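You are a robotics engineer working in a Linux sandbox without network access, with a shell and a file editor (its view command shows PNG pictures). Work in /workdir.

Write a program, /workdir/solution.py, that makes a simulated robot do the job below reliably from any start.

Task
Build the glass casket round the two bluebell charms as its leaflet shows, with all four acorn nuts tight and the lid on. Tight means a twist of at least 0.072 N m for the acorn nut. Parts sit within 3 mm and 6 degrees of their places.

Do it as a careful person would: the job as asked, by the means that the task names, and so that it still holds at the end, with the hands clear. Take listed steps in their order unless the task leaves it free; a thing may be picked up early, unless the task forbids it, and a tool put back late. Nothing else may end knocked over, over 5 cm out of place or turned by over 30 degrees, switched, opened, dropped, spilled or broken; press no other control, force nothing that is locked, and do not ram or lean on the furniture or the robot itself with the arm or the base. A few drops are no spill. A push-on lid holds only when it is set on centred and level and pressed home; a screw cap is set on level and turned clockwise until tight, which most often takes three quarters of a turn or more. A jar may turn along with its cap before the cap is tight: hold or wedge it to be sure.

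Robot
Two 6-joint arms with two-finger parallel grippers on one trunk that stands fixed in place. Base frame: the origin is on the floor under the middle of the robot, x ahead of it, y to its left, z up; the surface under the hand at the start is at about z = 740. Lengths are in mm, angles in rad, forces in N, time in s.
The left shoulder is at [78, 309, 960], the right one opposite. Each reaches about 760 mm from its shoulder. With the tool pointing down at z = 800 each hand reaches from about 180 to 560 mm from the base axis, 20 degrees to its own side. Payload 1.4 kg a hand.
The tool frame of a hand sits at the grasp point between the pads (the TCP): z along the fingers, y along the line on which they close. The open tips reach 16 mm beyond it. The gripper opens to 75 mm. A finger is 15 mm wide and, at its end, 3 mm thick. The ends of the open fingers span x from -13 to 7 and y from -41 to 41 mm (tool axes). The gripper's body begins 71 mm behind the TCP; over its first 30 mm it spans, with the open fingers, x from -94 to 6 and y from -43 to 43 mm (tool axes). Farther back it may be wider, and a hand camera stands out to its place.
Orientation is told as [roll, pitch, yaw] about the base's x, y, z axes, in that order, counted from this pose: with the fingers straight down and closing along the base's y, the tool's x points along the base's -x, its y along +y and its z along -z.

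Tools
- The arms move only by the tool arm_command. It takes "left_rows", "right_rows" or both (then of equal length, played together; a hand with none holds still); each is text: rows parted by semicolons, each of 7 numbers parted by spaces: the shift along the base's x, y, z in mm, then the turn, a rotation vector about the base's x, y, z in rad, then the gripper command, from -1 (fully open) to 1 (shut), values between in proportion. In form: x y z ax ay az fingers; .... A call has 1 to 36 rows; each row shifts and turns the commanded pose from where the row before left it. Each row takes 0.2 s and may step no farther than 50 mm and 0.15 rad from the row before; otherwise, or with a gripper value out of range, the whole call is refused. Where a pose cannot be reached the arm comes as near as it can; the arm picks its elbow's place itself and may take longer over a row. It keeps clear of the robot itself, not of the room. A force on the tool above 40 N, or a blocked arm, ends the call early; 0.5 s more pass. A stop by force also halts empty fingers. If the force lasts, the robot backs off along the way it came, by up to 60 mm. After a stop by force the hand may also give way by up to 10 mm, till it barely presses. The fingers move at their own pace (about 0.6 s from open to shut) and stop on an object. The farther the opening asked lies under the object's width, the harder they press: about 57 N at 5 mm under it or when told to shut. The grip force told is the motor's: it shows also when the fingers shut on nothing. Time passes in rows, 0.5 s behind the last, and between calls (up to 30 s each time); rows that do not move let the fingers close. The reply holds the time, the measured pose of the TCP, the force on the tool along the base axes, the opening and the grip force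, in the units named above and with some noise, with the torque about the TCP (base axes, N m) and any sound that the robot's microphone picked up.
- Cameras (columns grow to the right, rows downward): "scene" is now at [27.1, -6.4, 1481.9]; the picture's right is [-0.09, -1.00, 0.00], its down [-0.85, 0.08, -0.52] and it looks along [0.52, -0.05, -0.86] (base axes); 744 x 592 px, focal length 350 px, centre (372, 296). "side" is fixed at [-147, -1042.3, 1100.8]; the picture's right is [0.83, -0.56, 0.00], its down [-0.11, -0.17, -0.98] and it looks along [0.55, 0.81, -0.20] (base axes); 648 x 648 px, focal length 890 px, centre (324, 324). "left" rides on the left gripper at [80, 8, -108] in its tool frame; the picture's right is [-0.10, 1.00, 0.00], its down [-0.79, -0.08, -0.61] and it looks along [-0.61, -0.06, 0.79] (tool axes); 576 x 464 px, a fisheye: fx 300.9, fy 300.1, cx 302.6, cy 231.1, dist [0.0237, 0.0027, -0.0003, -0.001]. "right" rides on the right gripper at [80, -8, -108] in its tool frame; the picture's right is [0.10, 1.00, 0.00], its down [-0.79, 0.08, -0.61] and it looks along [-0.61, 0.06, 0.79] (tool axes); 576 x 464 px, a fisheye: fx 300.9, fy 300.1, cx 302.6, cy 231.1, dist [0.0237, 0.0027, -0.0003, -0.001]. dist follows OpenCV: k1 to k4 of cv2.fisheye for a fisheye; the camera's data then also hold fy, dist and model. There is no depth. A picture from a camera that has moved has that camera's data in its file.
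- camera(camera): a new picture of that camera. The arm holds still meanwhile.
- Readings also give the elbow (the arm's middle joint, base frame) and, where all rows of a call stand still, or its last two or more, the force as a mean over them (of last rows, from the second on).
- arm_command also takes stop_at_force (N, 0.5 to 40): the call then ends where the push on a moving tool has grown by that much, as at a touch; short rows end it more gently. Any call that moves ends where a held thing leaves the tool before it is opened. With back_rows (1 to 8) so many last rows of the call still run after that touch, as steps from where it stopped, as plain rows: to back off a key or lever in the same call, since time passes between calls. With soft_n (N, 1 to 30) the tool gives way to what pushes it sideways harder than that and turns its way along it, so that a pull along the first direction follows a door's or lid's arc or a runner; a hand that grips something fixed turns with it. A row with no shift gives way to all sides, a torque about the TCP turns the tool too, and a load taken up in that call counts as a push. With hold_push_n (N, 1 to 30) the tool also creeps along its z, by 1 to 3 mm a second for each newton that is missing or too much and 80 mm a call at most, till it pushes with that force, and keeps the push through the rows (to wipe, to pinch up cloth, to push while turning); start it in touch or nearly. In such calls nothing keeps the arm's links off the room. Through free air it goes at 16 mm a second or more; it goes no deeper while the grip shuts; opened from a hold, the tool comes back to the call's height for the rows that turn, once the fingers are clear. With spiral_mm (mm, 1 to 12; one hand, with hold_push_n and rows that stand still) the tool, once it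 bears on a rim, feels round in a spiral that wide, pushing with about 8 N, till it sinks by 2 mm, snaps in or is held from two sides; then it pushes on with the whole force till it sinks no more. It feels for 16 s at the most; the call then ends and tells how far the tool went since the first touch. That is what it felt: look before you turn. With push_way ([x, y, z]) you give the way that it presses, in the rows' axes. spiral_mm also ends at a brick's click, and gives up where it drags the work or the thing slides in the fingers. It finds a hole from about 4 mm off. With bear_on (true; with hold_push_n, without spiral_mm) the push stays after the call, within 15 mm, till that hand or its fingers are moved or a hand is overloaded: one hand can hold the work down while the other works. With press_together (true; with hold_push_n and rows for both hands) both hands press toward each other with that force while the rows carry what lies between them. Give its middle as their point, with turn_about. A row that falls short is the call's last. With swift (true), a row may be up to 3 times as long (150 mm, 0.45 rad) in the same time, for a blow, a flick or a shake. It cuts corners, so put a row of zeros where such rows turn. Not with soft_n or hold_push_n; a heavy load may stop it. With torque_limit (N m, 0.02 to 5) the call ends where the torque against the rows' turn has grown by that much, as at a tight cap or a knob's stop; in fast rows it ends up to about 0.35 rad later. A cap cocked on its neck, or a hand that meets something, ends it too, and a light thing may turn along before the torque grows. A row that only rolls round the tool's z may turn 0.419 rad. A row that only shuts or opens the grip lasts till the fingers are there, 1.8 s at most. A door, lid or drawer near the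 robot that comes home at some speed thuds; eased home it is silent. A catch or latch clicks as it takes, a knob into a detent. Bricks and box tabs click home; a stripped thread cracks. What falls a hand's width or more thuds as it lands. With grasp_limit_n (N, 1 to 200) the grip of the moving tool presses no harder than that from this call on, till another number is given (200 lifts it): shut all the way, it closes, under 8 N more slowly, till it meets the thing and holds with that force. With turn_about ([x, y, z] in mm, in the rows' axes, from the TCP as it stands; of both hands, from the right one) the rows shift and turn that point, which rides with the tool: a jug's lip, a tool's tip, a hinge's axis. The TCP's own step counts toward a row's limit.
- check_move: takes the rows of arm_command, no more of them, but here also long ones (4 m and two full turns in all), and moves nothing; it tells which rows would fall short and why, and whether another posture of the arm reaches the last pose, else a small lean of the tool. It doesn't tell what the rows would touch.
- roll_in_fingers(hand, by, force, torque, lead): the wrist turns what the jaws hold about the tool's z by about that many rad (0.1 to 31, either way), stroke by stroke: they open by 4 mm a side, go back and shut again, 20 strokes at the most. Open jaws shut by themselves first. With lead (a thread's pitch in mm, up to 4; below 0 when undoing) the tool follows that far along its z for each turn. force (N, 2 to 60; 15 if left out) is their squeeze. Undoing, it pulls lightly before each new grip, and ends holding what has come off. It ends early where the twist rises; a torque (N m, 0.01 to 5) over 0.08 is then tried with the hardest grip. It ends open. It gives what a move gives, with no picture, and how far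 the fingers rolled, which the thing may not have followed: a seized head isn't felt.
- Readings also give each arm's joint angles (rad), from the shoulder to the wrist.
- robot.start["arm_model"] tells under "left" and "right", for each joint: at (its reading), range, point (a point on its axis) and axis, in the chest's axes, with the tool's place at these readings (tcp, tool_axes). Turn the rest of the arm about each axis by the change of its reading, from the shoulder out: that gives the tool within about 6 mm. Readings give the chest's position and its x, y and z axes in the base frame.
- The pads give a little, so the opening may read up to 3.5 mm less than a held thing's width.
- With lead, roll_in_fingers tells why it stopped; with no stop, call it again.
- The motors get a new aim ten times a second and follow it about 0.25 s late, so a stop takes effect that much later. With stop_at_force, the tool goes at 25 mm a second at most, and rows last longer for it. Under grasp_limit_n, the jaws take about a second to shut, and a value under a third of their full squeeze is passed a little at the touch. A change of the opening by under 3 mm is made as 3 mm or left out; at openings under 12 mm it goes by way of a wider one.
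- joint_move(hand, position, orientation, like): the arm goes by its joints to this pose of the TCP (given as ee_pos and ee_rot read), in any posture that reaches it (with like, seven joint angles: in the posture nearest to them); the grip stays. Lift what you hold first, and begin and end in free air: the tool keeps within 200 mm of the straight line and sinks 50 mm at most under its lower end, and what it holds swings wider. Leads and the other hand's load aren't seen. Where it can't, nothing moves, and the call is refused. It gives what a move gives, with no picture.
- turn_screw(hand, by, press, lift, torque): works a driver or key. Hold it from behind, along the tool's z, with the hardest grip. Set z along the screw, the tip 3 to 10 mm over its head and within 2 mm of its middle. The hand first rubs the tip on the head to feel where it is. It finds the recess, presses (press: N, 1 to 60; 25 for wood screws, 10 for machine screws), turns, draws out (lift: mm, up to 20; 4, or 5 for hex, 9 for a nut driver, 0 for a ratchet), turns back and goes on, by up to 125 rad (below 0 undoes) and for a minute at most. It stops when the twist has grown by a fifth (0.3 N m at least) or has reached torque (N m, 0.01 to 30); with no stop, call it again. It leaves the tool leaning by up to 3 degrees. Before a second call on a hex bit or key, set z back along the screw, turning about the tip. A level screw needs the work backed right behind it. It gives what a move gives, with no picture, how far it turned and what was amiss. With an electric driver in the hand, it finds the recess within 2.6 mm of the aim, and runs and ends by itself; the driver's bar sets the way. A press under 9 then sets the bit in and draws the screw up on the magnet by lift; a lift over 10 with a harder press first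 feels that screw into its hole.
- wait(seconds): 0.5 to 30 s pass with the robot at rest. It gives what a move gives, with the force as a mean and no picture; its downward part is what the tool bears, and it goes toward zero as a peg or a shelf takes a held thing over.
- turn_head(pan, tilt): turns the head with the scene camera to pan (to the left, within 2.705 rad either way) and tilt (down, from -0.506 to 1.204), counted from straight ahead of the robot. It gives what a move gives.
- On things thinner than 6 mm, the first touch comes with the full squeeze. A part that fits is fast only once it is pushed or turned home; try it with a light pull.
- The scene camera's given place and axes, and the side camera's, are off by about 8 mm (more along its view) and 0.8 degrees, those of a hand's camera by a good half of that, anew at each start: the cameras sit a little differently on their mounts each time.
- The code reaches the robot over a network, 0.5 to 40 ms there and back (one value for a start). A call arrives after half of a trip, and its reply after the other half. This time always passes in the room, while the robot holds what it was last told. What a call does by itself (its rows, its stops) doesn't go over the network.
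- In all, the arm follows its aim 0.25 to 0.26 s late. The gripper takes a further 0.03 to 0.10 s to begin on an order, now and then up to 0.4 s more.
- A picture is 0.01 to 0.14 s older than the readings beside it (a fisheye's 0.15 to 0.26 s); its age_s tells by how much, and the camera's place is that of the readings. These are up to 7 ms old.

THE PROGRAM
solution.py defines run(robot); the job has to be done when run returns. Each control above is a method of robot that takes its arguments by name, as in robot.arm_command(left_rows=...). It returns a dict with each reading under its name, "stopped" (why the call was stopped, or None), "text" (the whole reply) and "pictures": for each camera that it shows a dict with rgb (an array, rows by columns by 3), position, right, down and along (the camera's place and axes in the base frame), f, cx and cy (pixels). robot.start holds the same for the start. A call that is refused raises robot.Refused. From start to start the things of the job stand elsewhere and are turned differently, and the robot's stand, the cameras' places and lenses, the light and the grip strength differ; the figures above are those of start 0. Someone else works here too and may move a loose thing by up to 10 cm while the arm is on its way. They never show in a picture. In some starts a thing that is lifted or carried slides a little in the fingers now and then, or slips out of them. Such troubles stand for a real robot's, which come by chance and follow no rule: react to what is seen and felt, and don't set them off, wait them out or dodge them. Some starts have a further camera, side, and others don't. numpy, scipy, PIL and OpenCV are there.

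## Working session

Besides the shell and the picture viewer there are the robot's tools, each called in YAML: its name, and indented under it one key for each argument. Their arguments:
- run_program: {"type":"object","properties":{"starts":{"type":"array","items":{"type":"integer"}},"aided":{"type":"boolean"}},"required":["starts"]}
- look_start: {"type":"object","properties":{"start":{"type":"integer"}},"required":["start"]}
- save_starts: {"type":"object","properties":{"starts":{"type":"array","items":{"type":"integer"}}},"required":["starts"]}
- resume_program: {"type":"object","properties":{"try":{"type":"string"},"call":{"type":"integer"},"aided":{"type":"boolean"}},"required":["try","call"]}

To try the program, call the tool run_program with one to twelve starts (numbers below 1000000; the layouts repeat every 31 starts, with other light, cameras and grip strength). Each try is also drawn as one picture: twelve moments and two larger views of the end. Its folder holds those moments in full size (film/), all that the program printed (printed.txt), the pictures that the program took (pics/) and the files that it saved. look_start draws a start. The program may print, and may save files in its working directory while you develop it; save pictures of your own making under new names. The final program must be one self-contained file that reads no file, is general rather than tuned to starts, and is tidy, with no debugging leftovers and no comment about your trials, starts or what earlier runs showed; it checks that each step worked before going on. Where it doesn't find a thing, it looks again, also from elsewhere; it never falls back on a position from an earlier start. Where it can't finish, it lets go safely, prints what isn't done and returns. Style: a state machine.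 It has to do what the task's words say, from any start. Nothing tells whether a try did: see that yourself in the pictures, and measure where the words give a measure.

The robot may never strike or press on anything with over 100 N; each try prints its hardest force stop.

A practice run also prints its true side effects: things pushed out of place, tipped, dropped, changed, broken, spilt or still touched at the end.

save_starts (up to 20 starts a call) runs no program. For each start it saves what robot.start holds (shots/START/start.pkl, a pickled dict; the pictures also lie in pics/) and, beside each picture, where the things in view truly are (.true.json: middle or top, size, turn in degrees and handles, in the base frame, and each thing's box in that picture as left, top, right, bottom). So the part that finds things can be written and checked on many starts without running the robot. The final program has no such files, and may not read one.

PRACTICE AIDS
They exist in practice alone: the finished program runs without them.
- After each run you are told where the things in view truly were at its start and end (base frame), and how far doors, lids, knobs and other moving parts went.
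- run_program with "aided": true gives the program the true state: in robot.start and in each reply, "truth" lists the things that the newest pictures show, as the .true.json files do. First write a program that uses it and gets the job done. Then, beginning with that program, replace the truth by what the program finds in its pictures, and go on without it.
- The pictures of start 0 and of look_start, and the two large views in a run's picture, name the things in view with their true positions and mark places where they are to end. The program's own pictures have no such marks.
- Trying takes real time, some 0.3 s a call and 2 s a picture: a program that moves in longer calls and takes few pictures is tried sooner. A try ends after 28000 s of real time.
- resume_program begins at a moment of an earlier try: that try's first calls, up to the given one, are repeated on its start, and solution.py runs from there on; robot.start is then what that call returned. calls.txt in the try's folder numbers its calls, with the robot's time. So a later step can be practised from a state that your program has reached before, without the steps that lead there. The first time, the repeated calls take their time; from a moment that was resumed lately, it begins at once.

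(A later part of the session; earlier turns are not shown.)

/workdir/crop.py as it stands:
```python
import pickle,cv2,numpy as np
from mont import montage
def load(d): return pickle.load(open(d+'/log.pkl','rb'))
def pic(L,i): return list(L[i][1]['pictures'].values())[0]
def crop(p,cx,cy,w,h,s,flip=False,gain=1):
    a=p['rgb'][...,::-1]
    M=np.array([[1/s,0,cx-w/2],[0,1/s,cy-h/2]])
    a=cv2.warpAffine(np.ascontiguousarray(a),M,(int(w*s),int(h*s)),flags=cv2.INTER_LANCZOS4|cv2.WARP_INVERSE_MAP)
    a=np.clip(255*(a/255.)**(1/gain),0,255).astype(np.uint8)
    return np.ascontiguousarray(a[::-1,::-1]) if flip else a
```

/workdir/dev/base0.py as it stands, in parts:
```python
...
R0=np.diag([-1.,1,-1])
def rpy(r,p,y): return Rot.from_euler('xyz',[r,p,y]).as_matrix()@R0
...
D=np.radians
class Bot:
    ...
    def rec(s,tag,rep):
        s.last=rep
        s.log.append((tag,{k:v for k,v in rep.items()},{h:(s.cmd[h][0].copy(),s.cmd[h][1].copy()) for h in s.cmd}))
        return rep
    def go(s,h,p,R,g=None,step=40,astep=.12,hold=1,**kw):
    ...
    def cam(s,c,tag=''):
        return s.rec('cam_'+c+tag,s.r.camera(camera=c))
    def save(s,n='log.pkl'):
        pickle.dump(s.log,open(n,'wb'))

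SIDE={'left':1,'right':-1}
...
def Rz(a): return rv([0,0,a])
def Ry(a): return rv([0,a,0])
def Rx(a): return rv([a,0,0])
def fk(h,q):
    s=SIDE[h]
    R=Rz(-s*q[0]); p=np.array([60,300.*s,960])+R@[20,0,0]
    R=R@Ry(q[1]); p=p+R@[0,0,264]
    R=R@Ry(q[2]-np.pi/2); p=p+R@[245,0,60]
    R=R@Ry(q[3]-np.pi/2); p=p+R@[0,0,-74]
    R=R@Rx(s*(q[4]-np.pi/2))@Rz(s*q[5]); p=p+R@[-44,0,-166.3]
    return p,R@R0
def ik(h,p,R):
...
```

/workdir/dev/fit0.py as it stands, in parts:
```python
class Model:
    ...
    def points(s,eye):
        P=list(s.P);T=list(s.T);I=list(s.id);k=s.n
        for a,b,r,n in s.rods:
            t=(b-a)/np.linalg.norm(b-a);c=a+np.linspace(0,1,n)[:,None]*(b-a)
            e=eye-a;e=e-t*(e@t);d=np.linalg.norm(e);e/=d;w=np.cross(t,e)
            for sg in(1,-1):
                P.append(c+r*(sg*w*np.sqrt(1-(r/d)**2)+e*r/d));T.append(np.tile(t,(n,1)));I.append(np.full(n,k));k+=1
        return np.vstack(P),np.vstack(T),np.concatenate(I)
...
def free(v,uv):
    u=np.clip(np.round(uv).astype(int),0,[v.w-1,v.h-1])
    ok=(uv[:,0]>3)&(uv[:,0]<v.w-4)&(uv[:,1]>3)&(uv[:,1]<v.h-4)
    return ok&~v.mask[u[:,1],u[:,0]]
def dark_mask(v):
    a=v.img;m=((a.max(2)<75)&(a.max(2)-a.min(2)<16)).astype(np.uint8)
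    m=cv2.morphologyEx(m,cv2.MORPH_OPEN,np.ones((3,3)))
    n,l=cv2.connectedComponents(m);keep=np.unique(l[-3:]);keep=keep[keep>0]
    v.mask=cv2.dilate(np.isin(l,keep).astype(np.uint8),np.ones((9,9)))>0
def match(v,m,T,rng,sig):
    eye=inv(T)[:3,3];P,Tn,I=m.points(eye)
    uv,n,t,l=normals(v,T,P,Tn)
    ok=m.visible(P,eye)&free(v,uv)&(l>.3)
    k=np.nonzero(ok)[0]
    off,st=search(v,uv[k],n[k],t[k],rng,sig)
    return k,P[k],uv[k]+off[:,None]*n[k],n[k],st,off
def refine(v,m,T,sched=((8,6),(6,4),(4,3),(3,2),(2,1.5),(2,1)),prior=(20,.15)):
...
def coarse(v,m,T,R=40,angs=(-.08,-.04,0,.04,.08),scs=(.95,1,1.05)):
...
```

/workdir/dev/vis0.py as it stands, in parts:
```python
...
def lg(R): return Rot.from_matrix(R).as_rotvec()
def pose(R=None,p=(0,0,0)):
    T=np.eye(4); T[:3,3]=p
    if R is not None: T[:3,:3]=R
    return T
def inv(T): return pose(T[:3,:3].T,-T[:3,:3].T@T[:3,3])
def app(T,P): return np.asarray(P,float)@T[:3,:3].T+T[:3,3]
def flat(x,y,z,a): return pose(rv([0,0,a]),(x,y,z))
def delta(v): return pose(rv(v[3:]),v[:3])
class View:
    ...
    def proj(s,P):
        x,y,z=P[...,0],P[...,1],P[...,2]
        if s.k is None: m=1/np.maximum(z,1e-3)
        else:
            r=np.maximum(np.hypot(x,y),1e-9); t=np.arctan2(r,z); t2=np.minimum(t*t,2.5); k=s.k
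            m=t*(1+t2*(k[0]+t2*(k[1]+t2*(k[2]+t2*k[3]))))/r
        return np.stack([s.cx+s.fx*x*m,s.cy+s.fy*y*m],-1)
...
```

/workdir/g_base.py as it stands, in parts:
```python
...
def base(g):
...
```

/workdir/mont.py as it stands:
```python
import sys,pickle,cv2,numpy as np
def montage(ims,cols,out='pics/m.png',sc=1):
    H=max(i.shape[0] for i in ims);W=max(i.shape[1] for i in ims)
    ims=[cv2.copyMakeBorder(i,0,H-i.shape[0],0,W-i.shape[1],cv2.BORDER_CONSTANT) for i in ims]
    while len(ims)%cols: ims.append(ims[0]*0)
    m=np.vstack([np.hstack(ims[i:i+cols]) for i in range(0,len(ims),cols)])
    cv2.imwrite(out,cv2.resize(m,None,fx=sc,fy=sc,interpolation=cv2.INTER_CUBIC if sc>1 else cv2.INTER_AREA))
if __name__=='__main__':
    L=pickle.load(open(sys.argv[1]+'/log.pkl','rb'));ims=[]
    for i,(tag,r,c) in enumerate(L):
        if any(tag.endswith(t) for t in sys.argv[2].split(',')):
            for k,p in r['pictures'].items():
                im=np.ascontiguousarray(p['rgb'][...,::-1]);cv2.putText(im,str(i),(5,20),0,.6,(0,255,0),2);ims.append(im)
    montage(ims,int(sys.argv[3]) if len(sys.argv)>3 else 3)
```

View /workdir/pics/m.png

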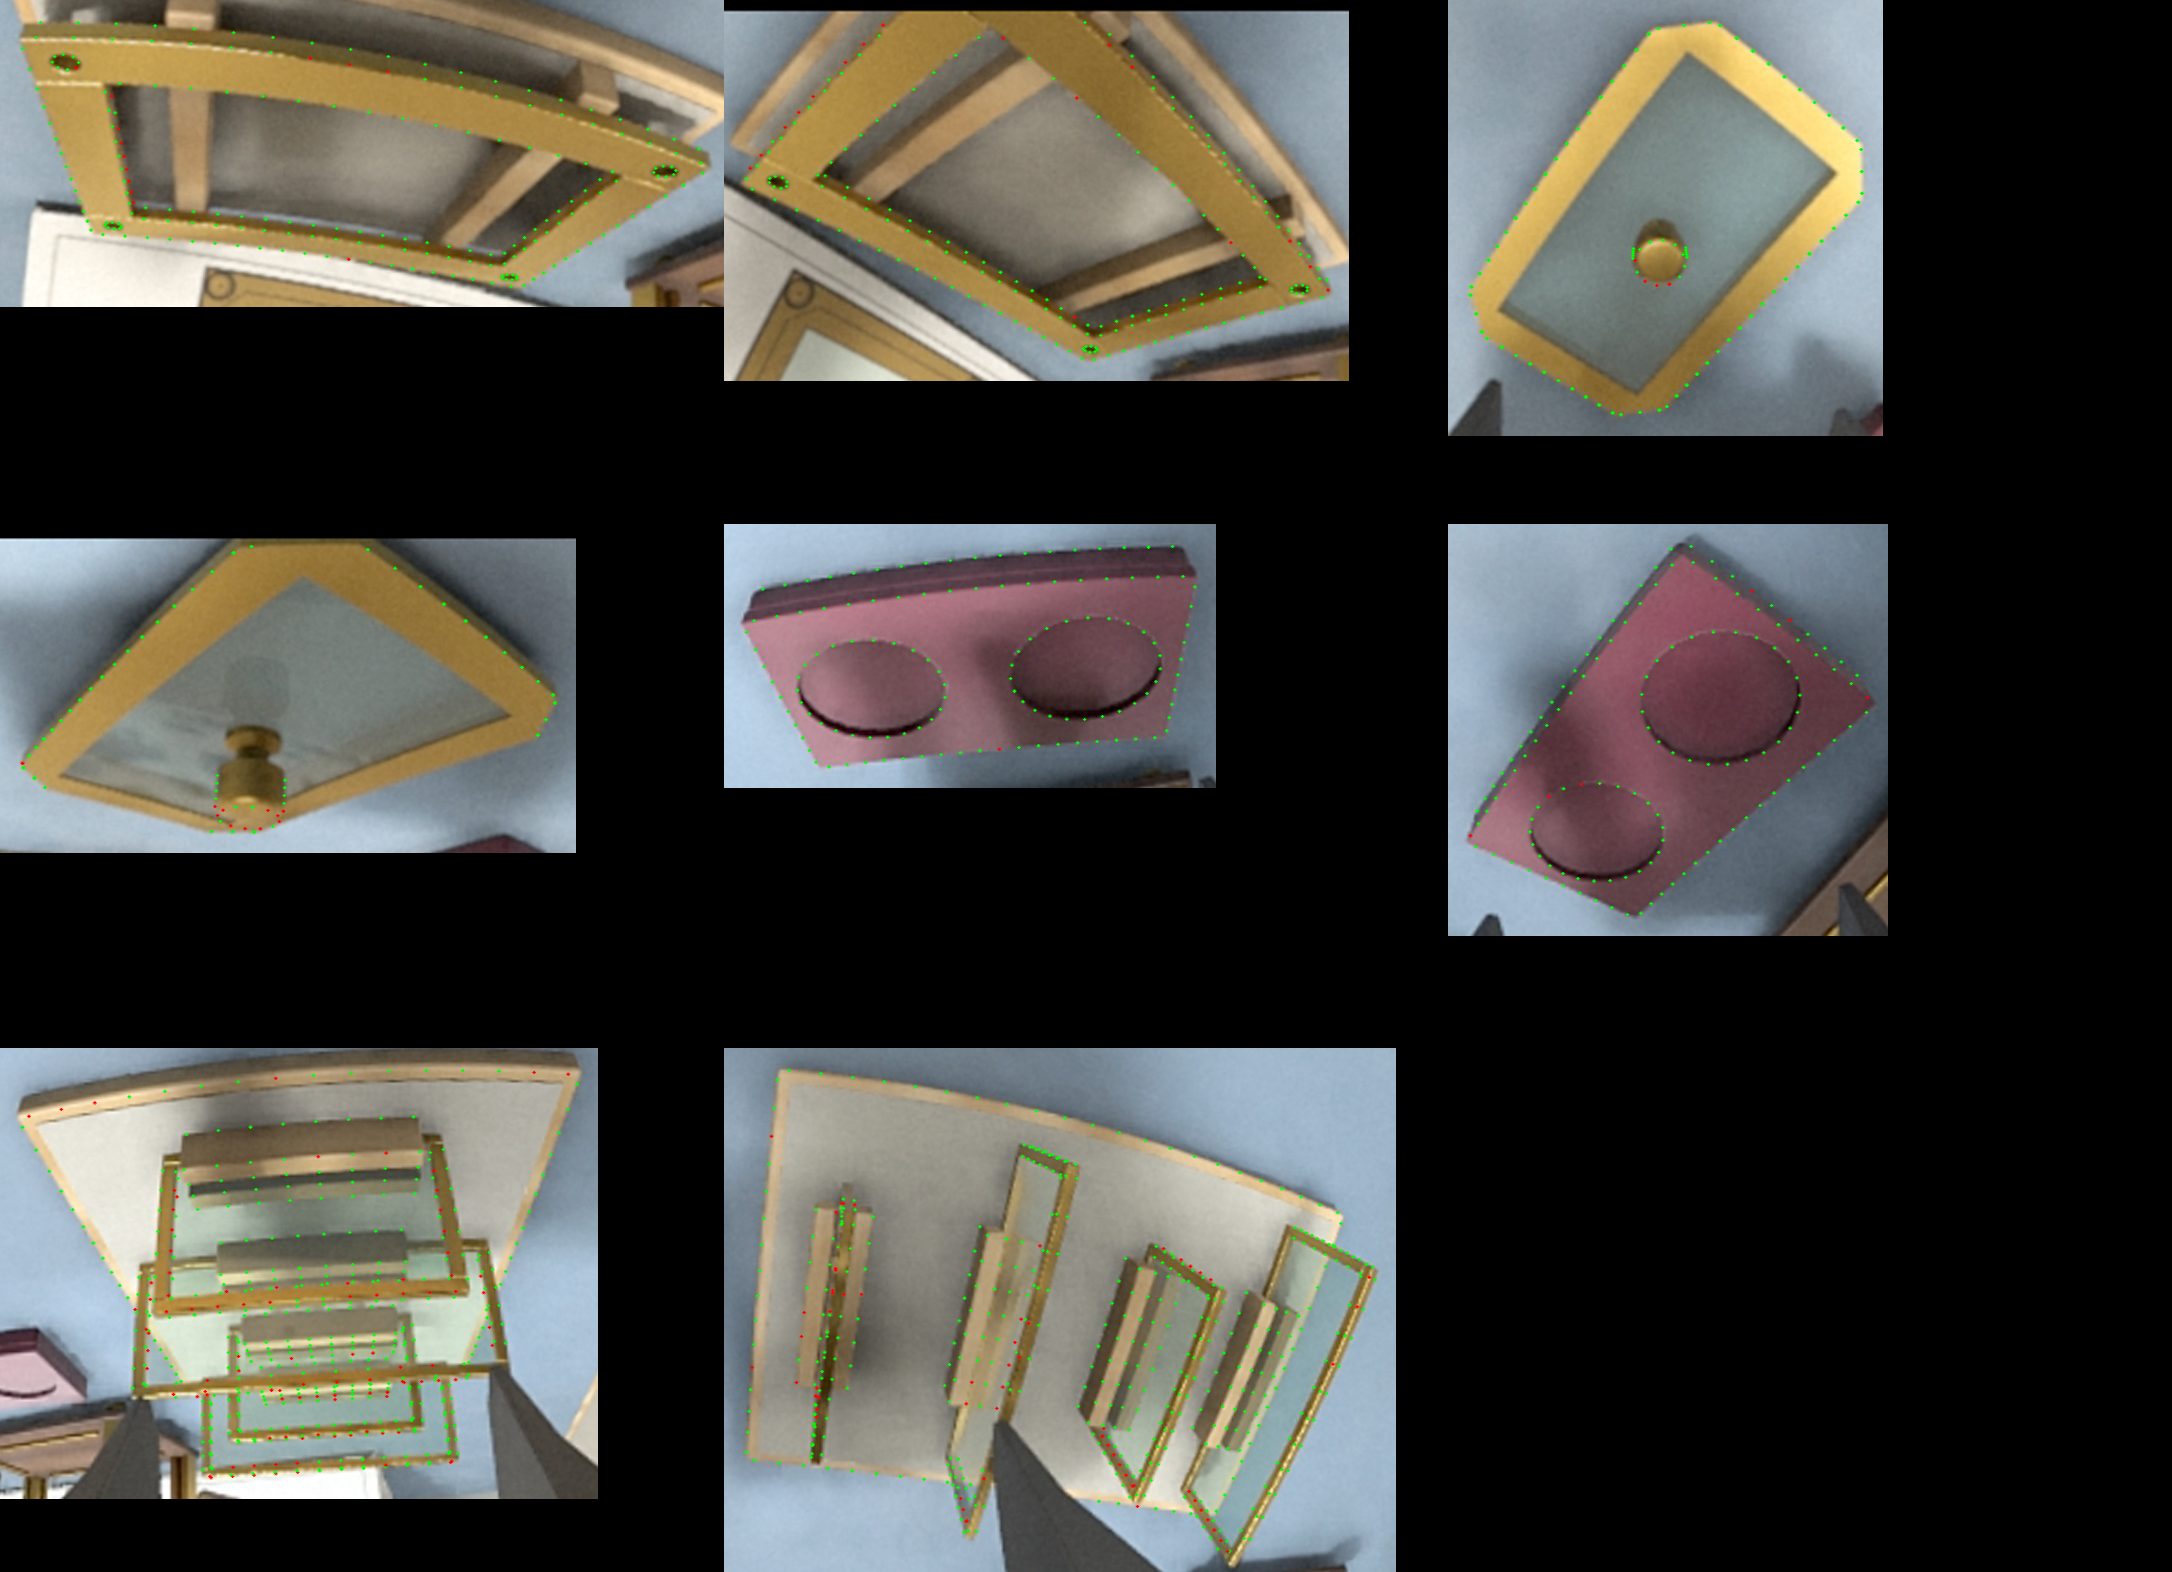

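```bash
cd /workdir
cat >> dev/base0.py <<'E'
def jgo(b,h,p,R,g=None,hold=2,quiet=True):
    if g is not None: b.grip[h]=g
    p0,R_0=b.cmd[h]; q0=ik(h,p0,R_0)[0]; q1=ik(h,p,R)[0]
    n=int(max(1,np.ceil(np.linalg.norm(p-p0)/30),np.ceil(np.linalg.norm(lg(R@R_0.T))/.1),np.ceil(abs(q1-q0).max()/.15)))
    rows=[]
    for i in range(1,n+1):
        p1,R1=fk(h,q0+(q1-q0)*i/n)
        rows.append(' '.join('%.5f'%x for x in [*(p1-p0),*lg(R1@R_0.T),b.grip[h]])); p0,R_0=p1,R1
    rows+=['0 0 0 0 0 0 %.3f'%b.grip[h]]*hold
    b.cmd[h]=(p0,R_0)
    while rows:
        rep=b.r.arm_command(**{h+'_rows':';'.join(rows[:36])}); rows=rows[36:]
    b.rec('go',rep)
    if rep['stopped'] or not quiet: print(h,rep['stopped'],b.pose(h)[0]-p0)
E
cat > dev/e3.py <<'E'
def low(p,R): return min((p+R@np.array(x,float))[2] for x in [(0,41,16),(0,-41,16),(95,0,-108),(-94,43,-71),(-94,-43,-71)])
def run(robot):
    b=Bot(robot); rng=np.random.default_rng(1)
    tr={}
    jgo(b,'right',np.array([250,-450,980.]),rpy(0,0,D(-30)))
    jgo(b,'left',np.array([250,450,980.]),rpy(0,0,D(30)))
    r=b.cam('scene')
    for t in r['truth']: tr[t['name']]=np.array(t['centre'])
    for h,names in(('left',['casket base','casket base','velvet cushion','long pane']),('right',['casket base','casket rim','casket lid'])):
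        k=0
        while k<36:
            t=tr[names[k//3%len(names)]]
            R=Rz(rng.uniform(-2,2))@Ry(rng.uniform(-.7,.4))@Rx(rng.uniform(-.3,.3))@R0
            p=t-R@[rng.uniform(-10,30),0,rng.uniform(70,110)]
            q,m,jm=ik(h,p,R)
            if m<15 or jm<.1 or low(p,R)<835 or p[0]>640: continue
            q0=ik(h,*b.cmd[h])[0]
            if min(low(*fk(h,q0+(q-q0)*u)) for u in np.linspace(0,1,9))<828: continue
            jgo(b,h,p,R); b.cam(h,'cal')
            for s in(1,-1):
                jgo(b,h,*fk(h,q+s*.03*np.sign(rng.normal(size=6)))); jgo(b,h,p,R); b.cam(h,'cal')
            k+=3
        jgo(b,h,np.array([300,SIDE[h]*400,980.]),rpy(0,0,D(30)*SIDE[h]))
    for g in(-.5,0,.5,1,-1):
        b.go('left',*b.cmd['left'],g=g,hold=4);b.cam('left','grip')
        b.go('right',*b.cmd['right'],g=g,hold=4);b.cam('right','grip')
    P=np.array([380,0,900.])
    jgo(b,'right',P+[0,-100,0],rpy(0,0,0))
    R=Rz(-np.pi/2)@Ry(D(-60))@R0
    jgo(b,'left',P-R@[55,0,30],R)
    b.go('right',P+[0,-40,0],rpy(0,0,0),g=1,hold=4);b.cam('left','fing')
    b.go('right',P+[0,-40,0],rpy(0,0,0),g=-1,hold=4);b.cam('left','fing')
    b.go('right',P+[0,-60,0],rpy(0,0,D(35)),g=-1,hold=4);b.cam('left','fing')
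    b.go('right',P+[0,-140,0],rpy(0,0,D(90)),g=-.5,hold=4);b.cam('left','fing')
    b.go('right',P+[0,-100,0],rpy(0,0,D(-60)),g=-.5,hold=4);b.cam('left','fing')
    b.cam('side','fing')
    b.save()
E
cat dev/base0.py dev/e3.py > solution.py
```

```text
(no output)
```

run_program:
  starts: [3,8]
  aided: true

```text
start 3: the program ran to its end; ended at 243 s after 230 calls; force stops 0; side effects: none; picture: runs/006_start3/film.png
truly, at the start (base frame, mm): casket base middle [569.0, 60.0, 773.0], turned 93.0 degrees; velvet cushion middle [460.0, 72.0, 746.0], turned 80.0 degrees; bluebell charm middle [715.0, -251.0, 746.0], turned 82.0 degrees; bluebell charm middle [660.0, -382.0, 746.0], turned 86.0 degrees; long pane middle [509.0, 225.0, 771.0], turned -100.0 degrees; short pane middle [462.0, 233.0, 771.0], turned -100.0 degrees; long pane middle [414.0, 241.0, 771.0], turned -100.0 degrees; short pane middle [367.0, 249.0, 771.0], turned -100.0 degrees; casket rim middle [586.0, -115.0, 759.0], turned -81.0 degrees; casket lid middle [398.0, -65.0, 753.0], turned 165.0 degrees; acorn nut middle [422.0, -248.0, 754.0], turned 59.0 degrees; acorn nut middle [353.0, -335.0, 747.0], turned 147.0 degrees; acorn nut middle [492.0, -306.0, 746.0], turned -142.0 degrees; acorn nut middle [530.0, -209.0, 749.0], turned 82.0 degrees; acorn board middle [514.0, -260.0, 744.0], turned -92.0 degrees; fluted bead middle [460.0, -395.0, 752.0], turned 0.0 degrees
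truly, at the end (base frame, mm): casket base middle [569.0, 60.0, 773.0], turned 93.0 degrees; velvet cushion middle [460.0, 72.0, 746.0], turned 80.0 degrees; bluebell charm middle [715.0, -251.0, 746.0], turned 82.0 degrees; bluebell charm middle [660.0, -382.0, 746.0], turned 86.0 degrees; long pane middle [509.0, 225.0, 771.0], turned -100.0 degrees; short pane middle [462.0, 233.0, 771.0], turned -100.0 degrees; long pane middle [414.0, 241.0, 771.0], turned -100.0 degrees; short pane middle [367.0, 249.0, 771.0], turned -100.0 degrees; casket rim middle [586.0, -115.0, 759.0], turned -81.0 degrees; casket lid middle [398.0, -65.0, 753.0], turned 165.0 degrees; acorn nut middle [422.0, -248.0, 754.0], turned 59.0 degrees; acorn nut middle [353.0, -335.0, 747.0], turned 147.0 degrees; acorn nut middle [492.0, -306.0, 746.0], turned -142.0 degrees; acorn nut middle [530.0, -209.0, 749.0], turned 82.0 degrees; rim board middle [586.0, -115.0, 748.0], turned -81.0 degrees; acorn board middle [514.0, -260.0, 744.0], turned -92.0 degrees
left t 204.7 cmd [300. 400. 980.] err [-0.7  0.7 -0.6] [ 0.26  0.01 -0.21] F [-0.3, 0.8, 0.2] gap 55.9 None []
right t 206.4 cmd [ 300. -400.  980.] err [-0.4  0.5 -0.8] [ 0.25 -0.14  0.21] F [0.7, 0.3, -0.1] gap 55.9 None []
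left t 208.1 cmd [300. 400. 980.] err [-0.8  0.8 -0.5] [ 0.21 -0.01  0.14] F [0.4, 0.1, 0.0] gap 37.9 None []
right t 209.9 cmd [ 300. -400.  980.] err [-0.4  0.6 -0.7] [ 0.25 -0.14  0.21] F [0.0, 0.6, 0.1] gap 37.9 None []
left t 211.6 cmd [300. 400. 980.] err [-0.8  0.5 -0.5] [ 0.21 -0.01  0.14] F [-0.2, 0.0, 0.1] gap 19.1 None []
right t 213.4 cmd [ 300. -400.  980.] err [-0.4  0.5 -0.7] [ 0.25 -0.14  0.21] F [0.7, 0.1, -0.6] gap 19.1 None []
left t 215.1 cmd [300. 400. 980.] err [-0.7  0.6 -0.5] [0.26 0.02 0.02] F [-1.2, 0.5, 0.1] gap 0.0 None []
right t 216.9 cmd [ 300. -400.  980.] err [-0.4  0.5 -0.7] [ 0.25 -0.14  0.21] F [0.9, -0.4, -0.2] gap 0.0 None []
left t 218.8 cmd [300. 400. 980.] err [-0.6  0.3 -0.5] [0.26 0.02 0.02] F [-0.5, 0.6, 0.0] gap 75.0 None []
right t 220.8 cmd [ 300. -400.  980.] err [-0.4  0.4 -0.6] [ 0.25 -0.14  0.21] F [0.7, -0.2, -0.7] gap 74.8 None []
right t 230.9 cmd [380. -40. 900.] err [ -1.  -14.4   0.6] [ 0.23 -0.17  0.  ] F [-0.2, 0.0, -0.1] gap 0.0 None []
right t 233.1 cmd [380. -40. 900.] err [ -1.  -23.5  -0.4] [-1.6   0.3  -0.86] F [-1.1, -3.7, -0.3] gap 74.7 None []
right t 234.0 cmd [380. -60. 900.] err [ 2.1 -7.3 -0.4] [ -1.47  -0.89 -31.34] F [2.2, -2.1, 0.6] gap 74.7 None []
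right t 236.9 cmd [ 380. -140.  900.] err [-1.4  4.4 -2.9] [ -0.32   0.38 -29.9 ] F [1.3, 1.0, 0.1] gap 56.7 None []
right t 242.7 cmd [ 380. -100.  900.] err [-1.8  3.2 -2.7] [ -0.33   0.33 -29.9 ] F [1.7, 0.4, -0.7] gap 56.7 None []

start 8: the program ran to its end; ended at 258 s after 230 calls; force stops 0; side effects: none; picture: runs/006_start8/film.png
truly, at the start (base frame, mm): casket base middle [528.0, 63.0, 773.0], turned -81.0 degrees; velvet cushion middle [405.0, 63.0, 746.0], turned 11.0 degrees; bluebell charm middle [640.0, -301.0, 754.0], turned -139.0 degrees; bluebell charm middle [350.0, -378.0, 746.0], turned -158.0 degrees; long pane middle [524.0, 243.0, 771.0], turned -86.0 degrees; short pane middle [476.0, 239.0, 771.0], turned -86.0 degrees; long pane middle [429.0, 236.0, 771.0], turned -86.0 degrees; short pane middle [381.0, 232.0, 771.0], turned -86.0 degrees; casket rim middle [585.0, -155.0, 759.0], turned -90.0 degrees; casket lid middle [459.0, -144.0, 753.0], turned 77.0 degrees; acorn nut middle [617.0, -33.0, 747.0], turned -16.0 degrees; acorn nut middle [344.0, -255.0, 747.0], turned 51.0 degrees; acorn nut middle [345.0, -317.0, 747.0], turned -167.0 degrees; acorn nut middle [707.0, -235.0, 747.0], turned 177.0 degrees; acorn board middle [510.0, -295.0, 744.0], turned -90.0 degrees; fluted bead middle [460.0, -395.0, 752.0], turned 0.0 degrees
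truly, at the end (base frame, mm): casket base middle [528.0, 63.0, 773.0], turned -81.0 degrees; velvet cushion middle [405.0, 63.0, 746.0], turned 11.0 degrees; bluebell charm middle [640.0, -301.0, 754.0], turned -139.0 degrees; bluebell charm middle [350.0, -378.0, 746.0], turned -158.0 degrees; long pane middle [524.0, 243.0, 771.0], turned -86.0 degrees; short pane middle [476.0, 239.0, 771.0], turned -86.0 degrees; long pane middle [429.0, 236.0, 771.0], turned -86.0 degrees; short pane middle [381.0, 232.0, 771.0], turned -86.0 degrees; casket rim middle [585.0, -155.0, 759.0], turned -90.0 degrees; casket lid middle [459.0, -144.0, 753.0], turned 77.0 degrees; acorn nut middle [617.0, -33.0, 747.0], turned -16.0 degrees; acorn nut middle [344.0, -255.0, 747.0], turned 51.0 degrees; acorn nut middle [345.0, -317.0, 747.0], turned -167.0 degrees; acorn nut middle [707.0, -235.0, 747.0], turned 177.0 degrees; rim board middle [585.0, -155.0, 748.0], turned -90.0 degrees; acorn board middle [510.0, -295.0, 744.0], turned -90.0 degrees
left t 220.1 cmd [300. 400. 980.] err [ 0.5  0.6 -0.7] [-0.04 -0.16  0.08] F [1.6, -1.5, 0.3] gap 56.0 None []
right t 221.9 cmd [ 300. -400.  980.] err [ 1.6  0.5 -0.2] [-0.08 -0.02 -0.02] F [0.6, -0.1, 0.7] gap 56.0 None []
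left t 223.7 cmd [300. 400. 980.] err [ 0.5  0.7 -0.7] [-0.04 -0.16  0.08] F [0.2, 0.5, -0.9] gap 38.0 None []
right t 225.5 cmd [ 300. -400.  980.] err [ 1.2  0.1 -0.3] [-0.08 -0.02 -0.02] F [1.7, -1.5, 0.4] gap 38.0 None []
left t 227.3 cmd [300. 400. 980.] err [ 0.4  0.7 -0.7] [-0.04 -0.16  0.08] F [-0.1, -0.4, -0.1] gap 19.0 None []
right t 229.0 cmd [ 300. -400.  980.] err [ 0.8  0.5 -0.3] [-0.08 -0.02 -0.02] F [0.5, -0.5, 0.5] gap 19.0 None []
left t 230.8 cmd [300. 400. 980.] err [ 0.4  0.8 -0.6] [-0.04 -0.16  0.08] F [0.2, -1.0, 0.4] gap 0.0 None []
right t 232.6 cmd [ 300. -400.  980.] err [ 0.7  0.4 -0.3] [-0.08 -0.02 -0.02] F [0.7, 0.3, -1.1] gap 0.0 None []
left t 234.6 cmd [300. 400. 980.] err [ 0.3  1.  -0.6] [-0.04 -0.16  0.19] F [-1.0, -0.3, -0.5] gap 75.0 None []
right t 236.6 cmd [ 300. -400.  980.] err [ 0.6  0.7 -0.1] [-0.13  0.01  0.21] F [0.0, -0.9, 0.4] gap 75.0 None []
right t 246.3 cmd [380. -40. 900.] err [ -0.4 -12.4   2.7] [ 0.12 -0.17  0.29] F [-2.3, -1.9, -0.2] gap 0.0 None []
right t 248.3 cmd [380. -40. 900.] err [ -0.8 -25.3   2.1] [-2.69  0.3  -0.68] F [-0.9, -3.1, 0.0] gap 74.5 None []
right t 249.1 cmd [380. -60. 900.] err [ 0.  -5.4  1.8] [ -2.57  -0.56 -35.1 ] F [1.4, -3.3, -0.3] gap 74.2 None []
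right t 252.1 cmd [ 380. -140.  900.] err [-1.1  7.8 -1.1] [ -0.5    0.15 -33.62] F [1.1, 1.5, 0.5] gap 56.5 None []
right t 257.8 cmd [ 380. -100.  900.] err [ 1.1  5.2 -1.6] [ -0.24   0.48 -30.99] F [0.3, 0.0, 0.0] gap 56.5 None []
```

```bash
cd /workdir; python3 -c "
from crop import *
L=load('runs/006_start8')
I=[i for i,l in enumerate(L) if l[0].endswith('fing')];G=[i for i,l in enumerate(L) if l[0].endswith('grip')];print(I,G)
montage([crop(pic(L,i),300,170,300,340,1.5,1,1.6) for i in I[:5]]+[crop(pic(L,i),300,290,300,340,1.5,0,1.6) for i in (G[3],G[5],G[7])],4)
"
cat > cal1.py <<'E'
import sys
exec(open('dev/base0.py').read());exec(open('dev/vis0.py').read());exec(open('dev/fit0.py').read())
from crop import *
import g_base,g_rest
gb=dict(hx=65,hy=44.7,h=8,ch=-.3,H=55,px=57.1,py=37.05,qx=57,qy=37,po=6,pi=6,sw=1.9,sd=2.6,r=2,top=67,rx=50.7,ry=30.8,rz=9.8,rr=.85)
MODS={'casket base':(g_base.base(gb),740),'casket rim':(g_rest.rim(dict(hx=64,hy=44.05,ix=51.1,iy=31.05,z0=.6,px=57.1,py=37.1,r=2.35)),757)}
if __name__=='__main__':
  for d in sys.argv[1:]:
    L=load(d);tr={t['name']:t for t in L[2][1]['truth']};out=[]
    for i,(tag,r,c) in enumerate(L):
        if not tag.endswith('cal'): continue
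        h=tag[4:-3];v=View(pic(L,i));dark_mask(v)
        for name,(m,z) in MODS.items():
            t=tr[name];W=flat(*t['centre'][:2],z,np.radians(t['yaw']));T=inv(v.T)@W
            P=m.points(inv(T)[:3,3])[0]
            if free(v,v.proj(app(T,P))).mean()<.6 or np.linalg.norm(T[:3,3])>280: continue
            T,s=max([refine(v,m,T) for T in coarse(v,m,T)[:3]],key=lambda c:c[1])
            C=W@inv(T);dp=C[:3,3]-v.T[:3,3];dr=np.degrees(lg(C[:3,:3]@v.T[:3,:3].T))
            k,P,tg,n,st,off=match(v,m,T,2,1)
            out.append(dict(i=i,h=h,name=name,W=W,T=T,s=s,Tc=v.T,q=ik(h,np.array(r[h+'_ee_pos']),rpy(*r[h+'_ee_rot']))[0],qc=ik(h,*c[h])[0],tool=pose(rpy(*r[h+'_ee_rot']),r[h+'_ee_pos'])))
            if len(out)%12<3 and d==sys.argv[1]: print(i,h,name[7:],round(s,2),dp.round(1),dr.round(1),np.degrees(out[-1]['qc']-out[-1]['q']))
    pickle.dump(out,open(d+'/cal.pkl','wb'))
E
time python3 cal1.py runs/006_start3 runs/006_start8
```

```text
[220, 222, 224, 226, 228, 229] [198, 200, 202, 204, 206, 208, 210, 212, 214, 216]Traceback (most recent call last):
  File "/workdir/cal1.py", line 20, in <module>
    out.append(dict(i=i,h=h,name=name,W=W,T=T,s=s,Tc=v.T,q=ik(h,np.array(r[h+'_ee_pos']),rpy(*r[h+'_ee_rot']))[0],qc=ik(h,*c[h])[0],tool=pose(rpy(*r[h+'_ee_rot']),r[h+'_ee_pos'])))
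                                                                         ~^^^^^^^^^^^^^
KeyError: 'left_ee_pos'

real	0m0.931s
user	0m0.931s
sys	0m0.155s
```

View /workdir/pics/m.png

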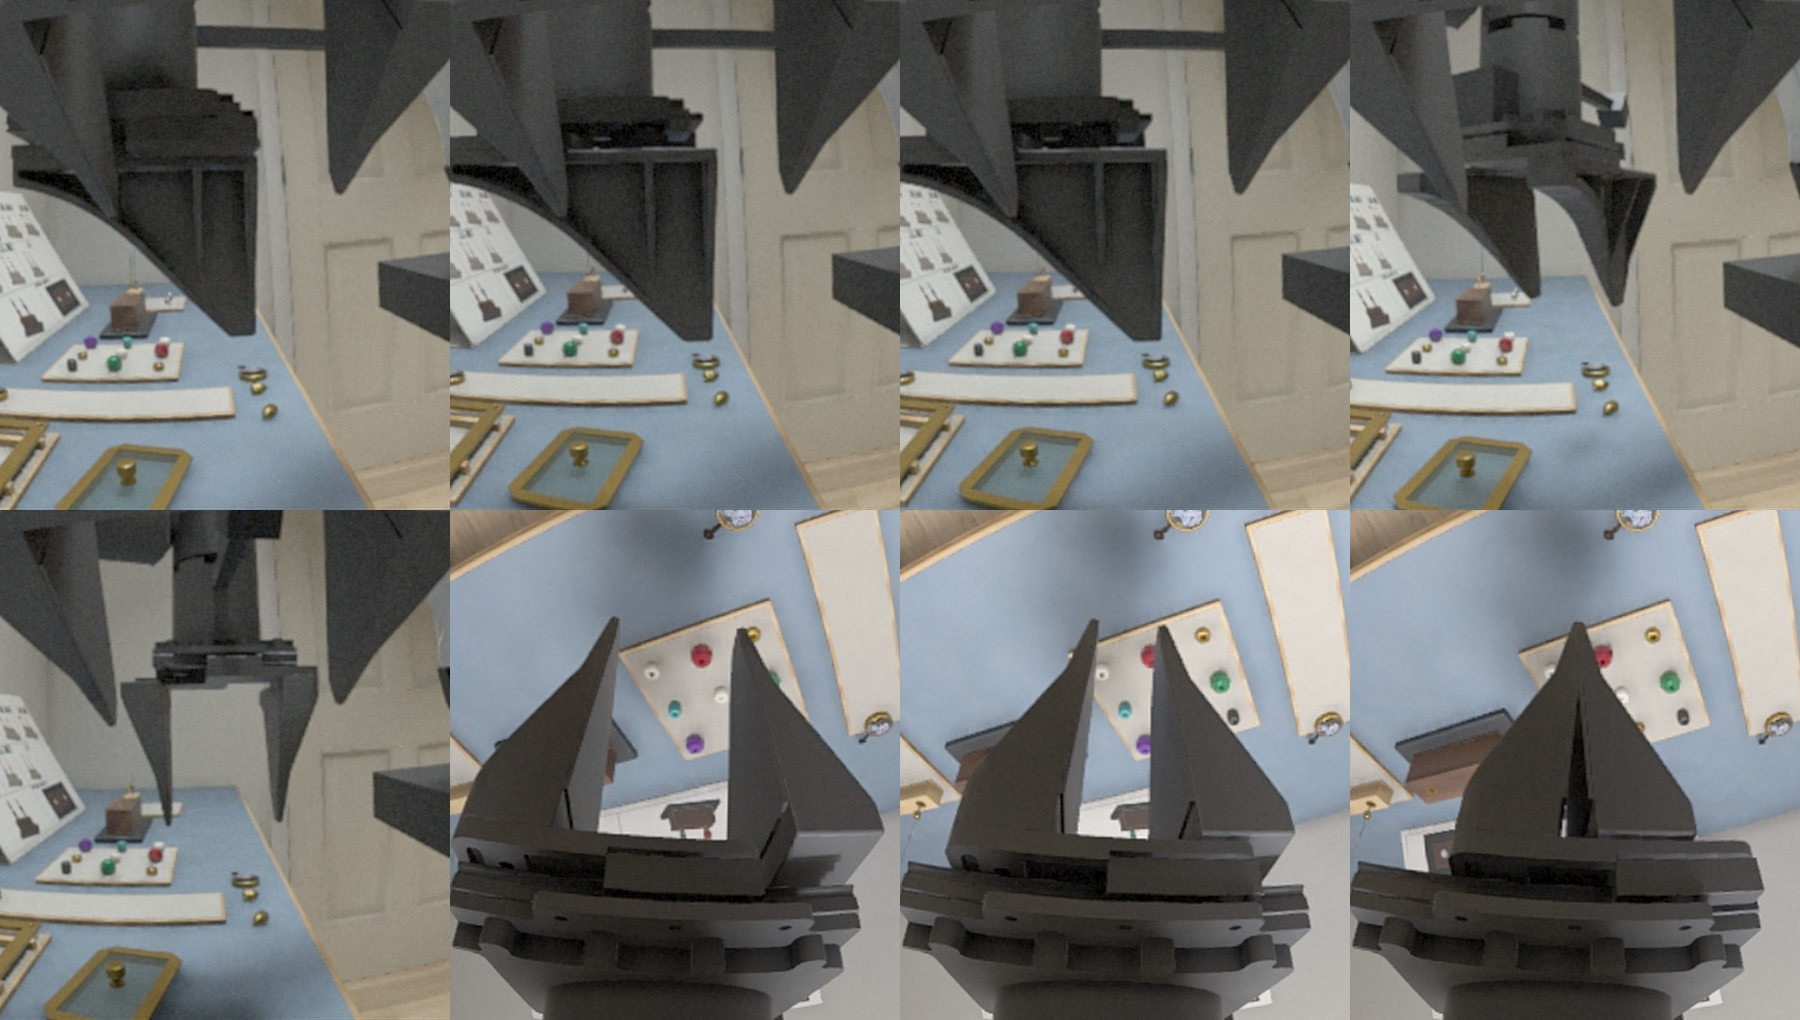

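```bash
cd /workdir; sed -i "s/h=tag\[4:-3\];v=View/r=L[i-1][1];h=tag[4:-3];v=View/" cal1.py; time python3 cal1.py runs/006_start3 runs/006_start8; python3 -c "
exec(open('dev/base0.py').read());exec(open('dev/vis0.py').read())
np.set_printoptions(precision=4)
for d in('3','8'):
  o=pickle.load(open(f'runs/006_start{d}/cal.pkl','rb'))
  for h in('left','right'):
    M=np.array([inv(x['tool'])@x['Tc'] for x in o if x['h']==h]);print(h,len(M),M.mean(0)[:3].ravel(),M[:,:3,3].std(0))
"
```

```text
4 left base 0.57 [ 4.3  0.8 -4.7] [1.4 1.2 2.1] [ 0.36  0.77 -0.83  0.27  0.45  0.3 ]
7 left base 0.53 [ 3.9  0.3 -5.4] [1.5 1.3 2. ] [ 0.07 -0.62  0.31 -0.1  -0.03  0.04]
47 left base 0.6 [ 2.4 -2.5 -3.3] [1.4 2.2 2.4] [-0.07 -0.87  0.14 -0.33 -0.05  0.4 ]
50 left base 0.58 [ 2.6 -2.1 -3.4] [1.2 2.1 2.3] [-0.06 -0.38 -0.04 -0.1   0.28  0.14]
52 left base 0.53 [ 2.3  0.  -1.2] [2.1 1.3 2.5] [ 0.05  0.38 -0.26  0.26 -0.14 -0.54]
104 right base 0.53 [-2.1 -1.2 -2.5] [ 0.3 -1.6 -0.2] [-0.21 -0.6  -0.02  0.01  0.35  0.  ]
107 right base 0.55 [-1.4 -1.9 -0.9] [ 0.3 -1.9 -0.2] [ 0.14  0.72 -0.49  0.77  0.37 -0.16]
109 right rim 0.5 [-1.   0.   2.4] [-0.2 -1.9  0.3] [-0.04 -0.75  0.54  0.    0.21 -0.19]
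149 right rim 0.62 [-5.6 -1.   1.3] [ 0.2 -1.9  0.2] [-0.02  0.21  0.06 -0.24  0.19  0.2 ]
152 right base 0.51 [-5.4 -1.2 -3.3] [ 0.2 -2.1  0.1] [-0.15  0.98 -1.17  0.72 -0.13  0.2 ]
152 right rim 0.6 [-5.5 -0.7  1.1] [ 0.2 -1.9  0.1] [-0.15  0.98 -1.17  0.72 -0.13  0.2 ]
184 right rim 0.58 [-2.4 -2.1  2.5] [-0.1 -1.8  0.2] [-0.12 -0.74  0.29  0.09 -0.03  0.08]
187 right rim 0.57 [-2.5 -2.6  2.6] [-0.2 -1.9  0.3] [ 0.12 -0.34 -0.43  0.02  0.17  0.31]
left 22 [  -0.0965   -0.788    -0.6081   79.6648    0.9953   -0.0763   -0.059     7.5441    0.0001   -0.6109    0.7917 -108.0864] [0.2339 0.1781 0.1769]
right 27 [   0.0978   -0.7878   -0.6081   79.47      0.9952    0.0766    0.0609   -8.1364   -0.0014   -0.6111    0.7915 -107.1795] [0.2663 0.2227 0.2089]
left 24 [  -0.098    -0.7871   -0.609    79.8607    0.9952   -0.0776   -0.0598    7.7151   -0.0002   -0.6119    0.7909 -108.1524] [0.2557 0.2384 0.1842]
right 27 [   0.0972   -0.7868   -0.6095   80.0369    0.9953    0.0768    0.0596   -8.301    -0.0001   -0.6124    0.7905 -107.4958] [0.3392 0.4154 0.1951]
real	0m38.644s
user	0m36.030s
sys	0m2.763s
```

```bash
cd /workdir; cat > cal2.py <<'E'
exec(open('dev/base0.py').read());exec(open('dev/vis0.py').read())
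from scipy.optimize import least_squares
def frames(h,q):
    s=SIDE[h];o=[]
    R=Rz(-s*q[0]); p=np.array([60,300.*s,960]);o.append((p,R[:,2]*-s));p=p+R@[20,0,0]
    R=R@Ry(q[1]);o.append((p,R[:,1])); p=p+R@[0,0,264]
    R=R@Ry(q[2]-np.pi/2);o.append((p,R[:,1])); p=p+R@[245,0,60]
    R=R@Ry(q[3]-np.pi/2);o.append((p,R[:,1])); p=p+R@[0,0,-74]
    R=R@Rx(s*(q[4]-np.pi/2));o.append((p,R[:,0]*s));R=R@Rz(s*q[5]);o.append((p,R[:,2]*s)); p=p+R@[-44,0,-166.3]
    return o,p,R@R0
def grav(h,q):
    o,p,R=frames(h,q)
    ms=[(1,1.3,(o[1][0]+o[2][0])/2),(2,1.0,(o[2][0]+o[3][0])/2),(3,.45,(o[3][0]+o[4][0])/2),(4,.35,o[4][0]+R@[0,0,20]),(5,.6,p+R@[-35,0,-90])]
    return np.array([sum(np.cross(c-o[j][0],[0,0,-9.8*m])@o[j][1] for k,m,c in ms if k>=j)/1000 for j in range(6)])
def mount(h):
    s=SIDE[h];return pose(Rot.from_matrix(np.array([[-.0975*s,-.7874,-.6087],[.9952,-.0771*s,-.0596*s],[0,-.6116,.7912]])).as_matrix(),[80,8*s,-108])
if __name__=='__main__':
 for d in('3','8'):
  O=[x for x in pickle.load(open(f'runs/006_start{d}/cal.pkl','rb')) if x['s']>.45]
  for h in('left','right'):
    o=[x for x in O if x['h']==h];names=sorted({x['name'] for x in o})
    M=np.mean([inv(x['tool'])@x['Tc'] for x in o],0);M[:3,:3]=Rot.from_matrix(M[:3,:3]).as_matrix()
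    for x in o:
        t=x['Tc']@inv(M);x['q']=ik(h,t[:3,3],t[:3,:3])[0];x['g']=grav(h,x['q'])
    for mode in range(4):
        def res(p):
            r=[]
            for x in o:
                dq=p[:6].copy()
                if mode&1: dq+=p[12:18]*x['g']
                if mode&2: dq+=p[18:24]*np.tanh((x['qc']-x['q'])/.002)
                pp,R=fk(h,x['q']+D(dq));k=names.index(x['name']);w=p[24+4*k:][:4]
                C=pose(R,pp)@delta(p[6:12]*[1,1,1,D(1),D(1),D(1)])@M
                E=inv(x['W']@flat(w[0],w[1],w[3],D(w[2])))@C@x['T']
                r.append(np.r_[E[:3,3]/.3,np.degrees(lg(E[:3,:3]))/.12])
            return np.r_[np.ravel(r),p/np.r_[[3]*6,[3]*3,[.4]*3,[.5]*6,[.3]*6,[.3,.3,.3,.5]*len(names)]]
        s=least_squares(res,np.zeros(24+4*len(names)),loss='soft_l1');p=s.x;r=s.fun[:6*len(o)].reshape(-1,6)*([.3]*3+[.12]*3)
        print(d,h,mode,'rms',np.sqrt((r**2).mean(0)),'\n    dq',p[:6],'mount',p[6:12],'g',p[12:18] if mode&1 else'','b',p[18:24] if mode&2 else'')
E
python3 cal2.py
```

```text
3 left 0 rms [1.04 1.03 0.41 0.12 0.1  0.18] 
    dq [-0.29  1.26 -1.01  2.21  0.76  2.2 ] mount [-2.04 -0.07  0.38 -0.68 -0.34 -0.03] g  b 
3 left 1 rms [1.15 0.75 0.33 0.12 0.08 0.18] 
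    dq [-0.3   1.24 -2.73  2.43  0.79  2.12] mount [-1.67 -0.11  1.43 -0.61 -0.34 -0.03] g [-0.    0.02  0.19  0.64  0.02  0.01] b 
3 left 2 rms [0.51 0.8  0.25 0.11 0.07 0.16] 
    dq [-0.29  1.59 -1.38  2.28  0.77  2.24] mount [-1.97 -0.19 -1.15 -0.68 -0.38 -0.03] g  b [-0.15 -0.03 -0.   -0.01 -0.02 -0.07]
3 left 3 rms [0.59 0.61 0.23 0.1  0.06 0.15] 
    dq [-0.29  1.49 -2.33  2.41  0.79  2.22] mount [-1.89 -0.19 -0.2  -0.64 -0.39 -0.03] g [ 0.    0.02  0.11  0.47  0.29 -0.05] b [-0.15 -0.03  0.   -0.01 -0.02 -0.07]
3 right 0 rms [1.07 0.54 0.74 0.13 0.09 0.16] 
    dq [ 0.76 -0.93  1.2  -1.77  1.14  0.27] mount [ 1.94 -5.27 -2.35  0.09 -0.14  0.04] g  b 
3 right 1 rms [1.08 0.54 0.55 0.13 0.09 0.17] 
    dq [ 0.82 -2.99  4.88 -2.    1.18  0.38] mount [ 2.01 -5.64 -2.3   0.09 -0.18  0.04] g [-0.    0.16 -0.66  0.36  0.01  0.11] b 
3 right 2 rms [0.87 0.38 0.62 0.11 0.09 0.13] 
    dq [ 0.71 -0.65  0.92 -1.77  1.19  0.27] mount [ 0.78 -5.36 -2.96  0.03 -0.15  0.04] g  b [-0.11 -0.03 -0.   -0.01 -0.03 -0.04]
3 right 3 rms [0.92 0.41 0.43 0.13 0.1  0.13] 
    dq [ 0.82 -3.47  3.68 -2.01  1.21  0.45] mount [ 1.07 -5.65 -1.71  0.1  -0.19  0.04] g [ 0.    0.18 -0.34  0.05  0.28  0.08] b [-0.1  -0.03  0.    0.   -0.03 -0.04]
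8 left 0 rms [1.36 0.95 1.29 0.06 0.07 0.17] 
    dq [-1.12  2.15 -2.57  3.2  -0.44 -1.75] mount [ 8.04  0.32 -2.31 -0.77  0.02  0.02] g  b 
8 left 1 rms [0.95 0.67 0.22 0.05 0.04 0.14] 
    dq [-1.25  5.14 -1.06  1.04 -0.55 -1.9 ] mount [  4.93   1.64 -14.35  -1.12  -0.11   0.01] g [ 0.   -0.21 -0.04  0.26  0.08 -0.02] b 
8 left 2 rms [0.12 0.17 0.13 0.05 0.02 0.06] 
    dq [-1.19  2.68 -3.33  3.48 -0.58 -1.82] mount [ 8.27  0.92 -3.67 -1.2  -0.11  0.01] g  b [-0.18 -0.01  0.4   0.02 -0.04  0.01]
8 left 3 rms [0.09 0.14 0.16 0.05 0.02 0.06] 
    dq [-1.21  3.63 -2.39  3.04 -0.56 -1.82] mount [ 7.94  0.54 -5.44 -1.14 -0.09  0.02] g [ 0.   -0.09 -0.12  0.17 -0.01 -0.02] b [-0.18 -0.01  0.17  0.01 -0.04  0.01]
8 right 0 rms [1.37 0.66 0.57 0.31 0.19 0.17] 
    dq [ 0.35  0.18  0.1  -1.27  0.17 -1.69] mount [ 0.26  1.03 -5.27  0.3  -0.16 -0.04] g  b 
8 right 1 rms [1.38 0.67 0.66 0.24 0.22 0.17] 
    dq [ 0.45 -1.55 -0.73 -1.62  0.24 -1.72] mount [ 0.41  0.69 -4.08  0.2  -0.17 -0.04] g [ 0.    0.08  0.4  -0.11  0.45  0.  ] b 
8 right 2 rms [0.8  0.61 0.58 0.34 0.19 0.12] 
    dq [ 0.27 -0.03  0.31 -1.21  0.1  -1.73] mount [ 0.53  1.11 -4.44  0.36 -0.19 -0.04] g  b [-0.16 -0.02 -0.02  0.   -0.06 -0.05]
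8 right 3 rms [0.75 0.53 0.62 0.24 0.21 0.12] 
    dq [ 0.43 -1.26 -1.11 -1.51  0.2  -1.78] mount [ 0.73  0.67 -3.69  0.21 -0.17 -0.04] g [-0.    0.06  0.44 -0.03 -0.06  0.02] b [-0.16 -0.03 -0.01  0.03 -0.08 -0.05]
```

```bash
cd /workdir
cat > dev/e4.py <<'E'
def run(robot):
    b=Bot(robot)
    jgo(b,'right',np.array([250,-450,980.]),rpy(0,0,D(-30)))
    r=b.cam('scene')
    R=Rz(D(-25))@Ry(D(-12))@R0; p=np.array([528,63,773.])-R@[15,0,70]
    jgo(b,'left',p+[0,0,60],R);jgo(b,'left',p,R);b.cam('left','cal')
    for k in range(3):
        b.rec('wait',robot.wait(seconds=2));b.cam('left','cal')
    for ax in ([.42,.91,0],[.91,-.42,0],[0,0,1]):
        for s in [1]*5+[-1]*9+[1]*4:
            p=p+s*np.array(ax)*.8
            b.go('left',p,R,hold=0);b.cam('left','cal')
    b.save()
E
cat dev/base0.py dev/e4.py > solution.py
cat > an4.py <<'E'
import sys
from cal1 import *
from cal2 import mount
d=sys.argv[1];L=load(d);m=MODS['casket base'][0];W=flat(528,63,740,np.radians(-81));T=None
for i,(tag,r,c) in enumerate(L):
    if not tag.endswith('cal'): continue
    v=View(pic(L,i));dark_mask(v)
    if T is None:
        T,s=max([refine(v,m,T) for T in coarse(v,m,inv(v.T)@W)[:3]],key=lambda c:c[1]);first=True
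    T,s=refine(v,m,T)
    t=v.T@inv(mount('left'));u=W@inv(T)@inv(mount('left'))
    qc=ik('left',*c['left'])[0];q=ik('left',t[:3,3],t[:3,:3])[0];qt=ik('left',u[:3,3],u[:3,:3])[0]
    A=Rz(D(25))
    if first: c0=c['left'][0];t0=t[:3,3];u0=u[:3,3];d0=qt-q;first=False
    print(i,'cmd',(A@(c['left'][0]-c0)).round(1),'read',(A@(t[:3,3]-t0)).round(1),'true',(A@(u[:3,3]-u0)).round(1),'qc-q',np.degrees(qc-q),'play',np.degrees(qt-q-d0)[[0,4,5]])
E
```

```text
(no output)
```

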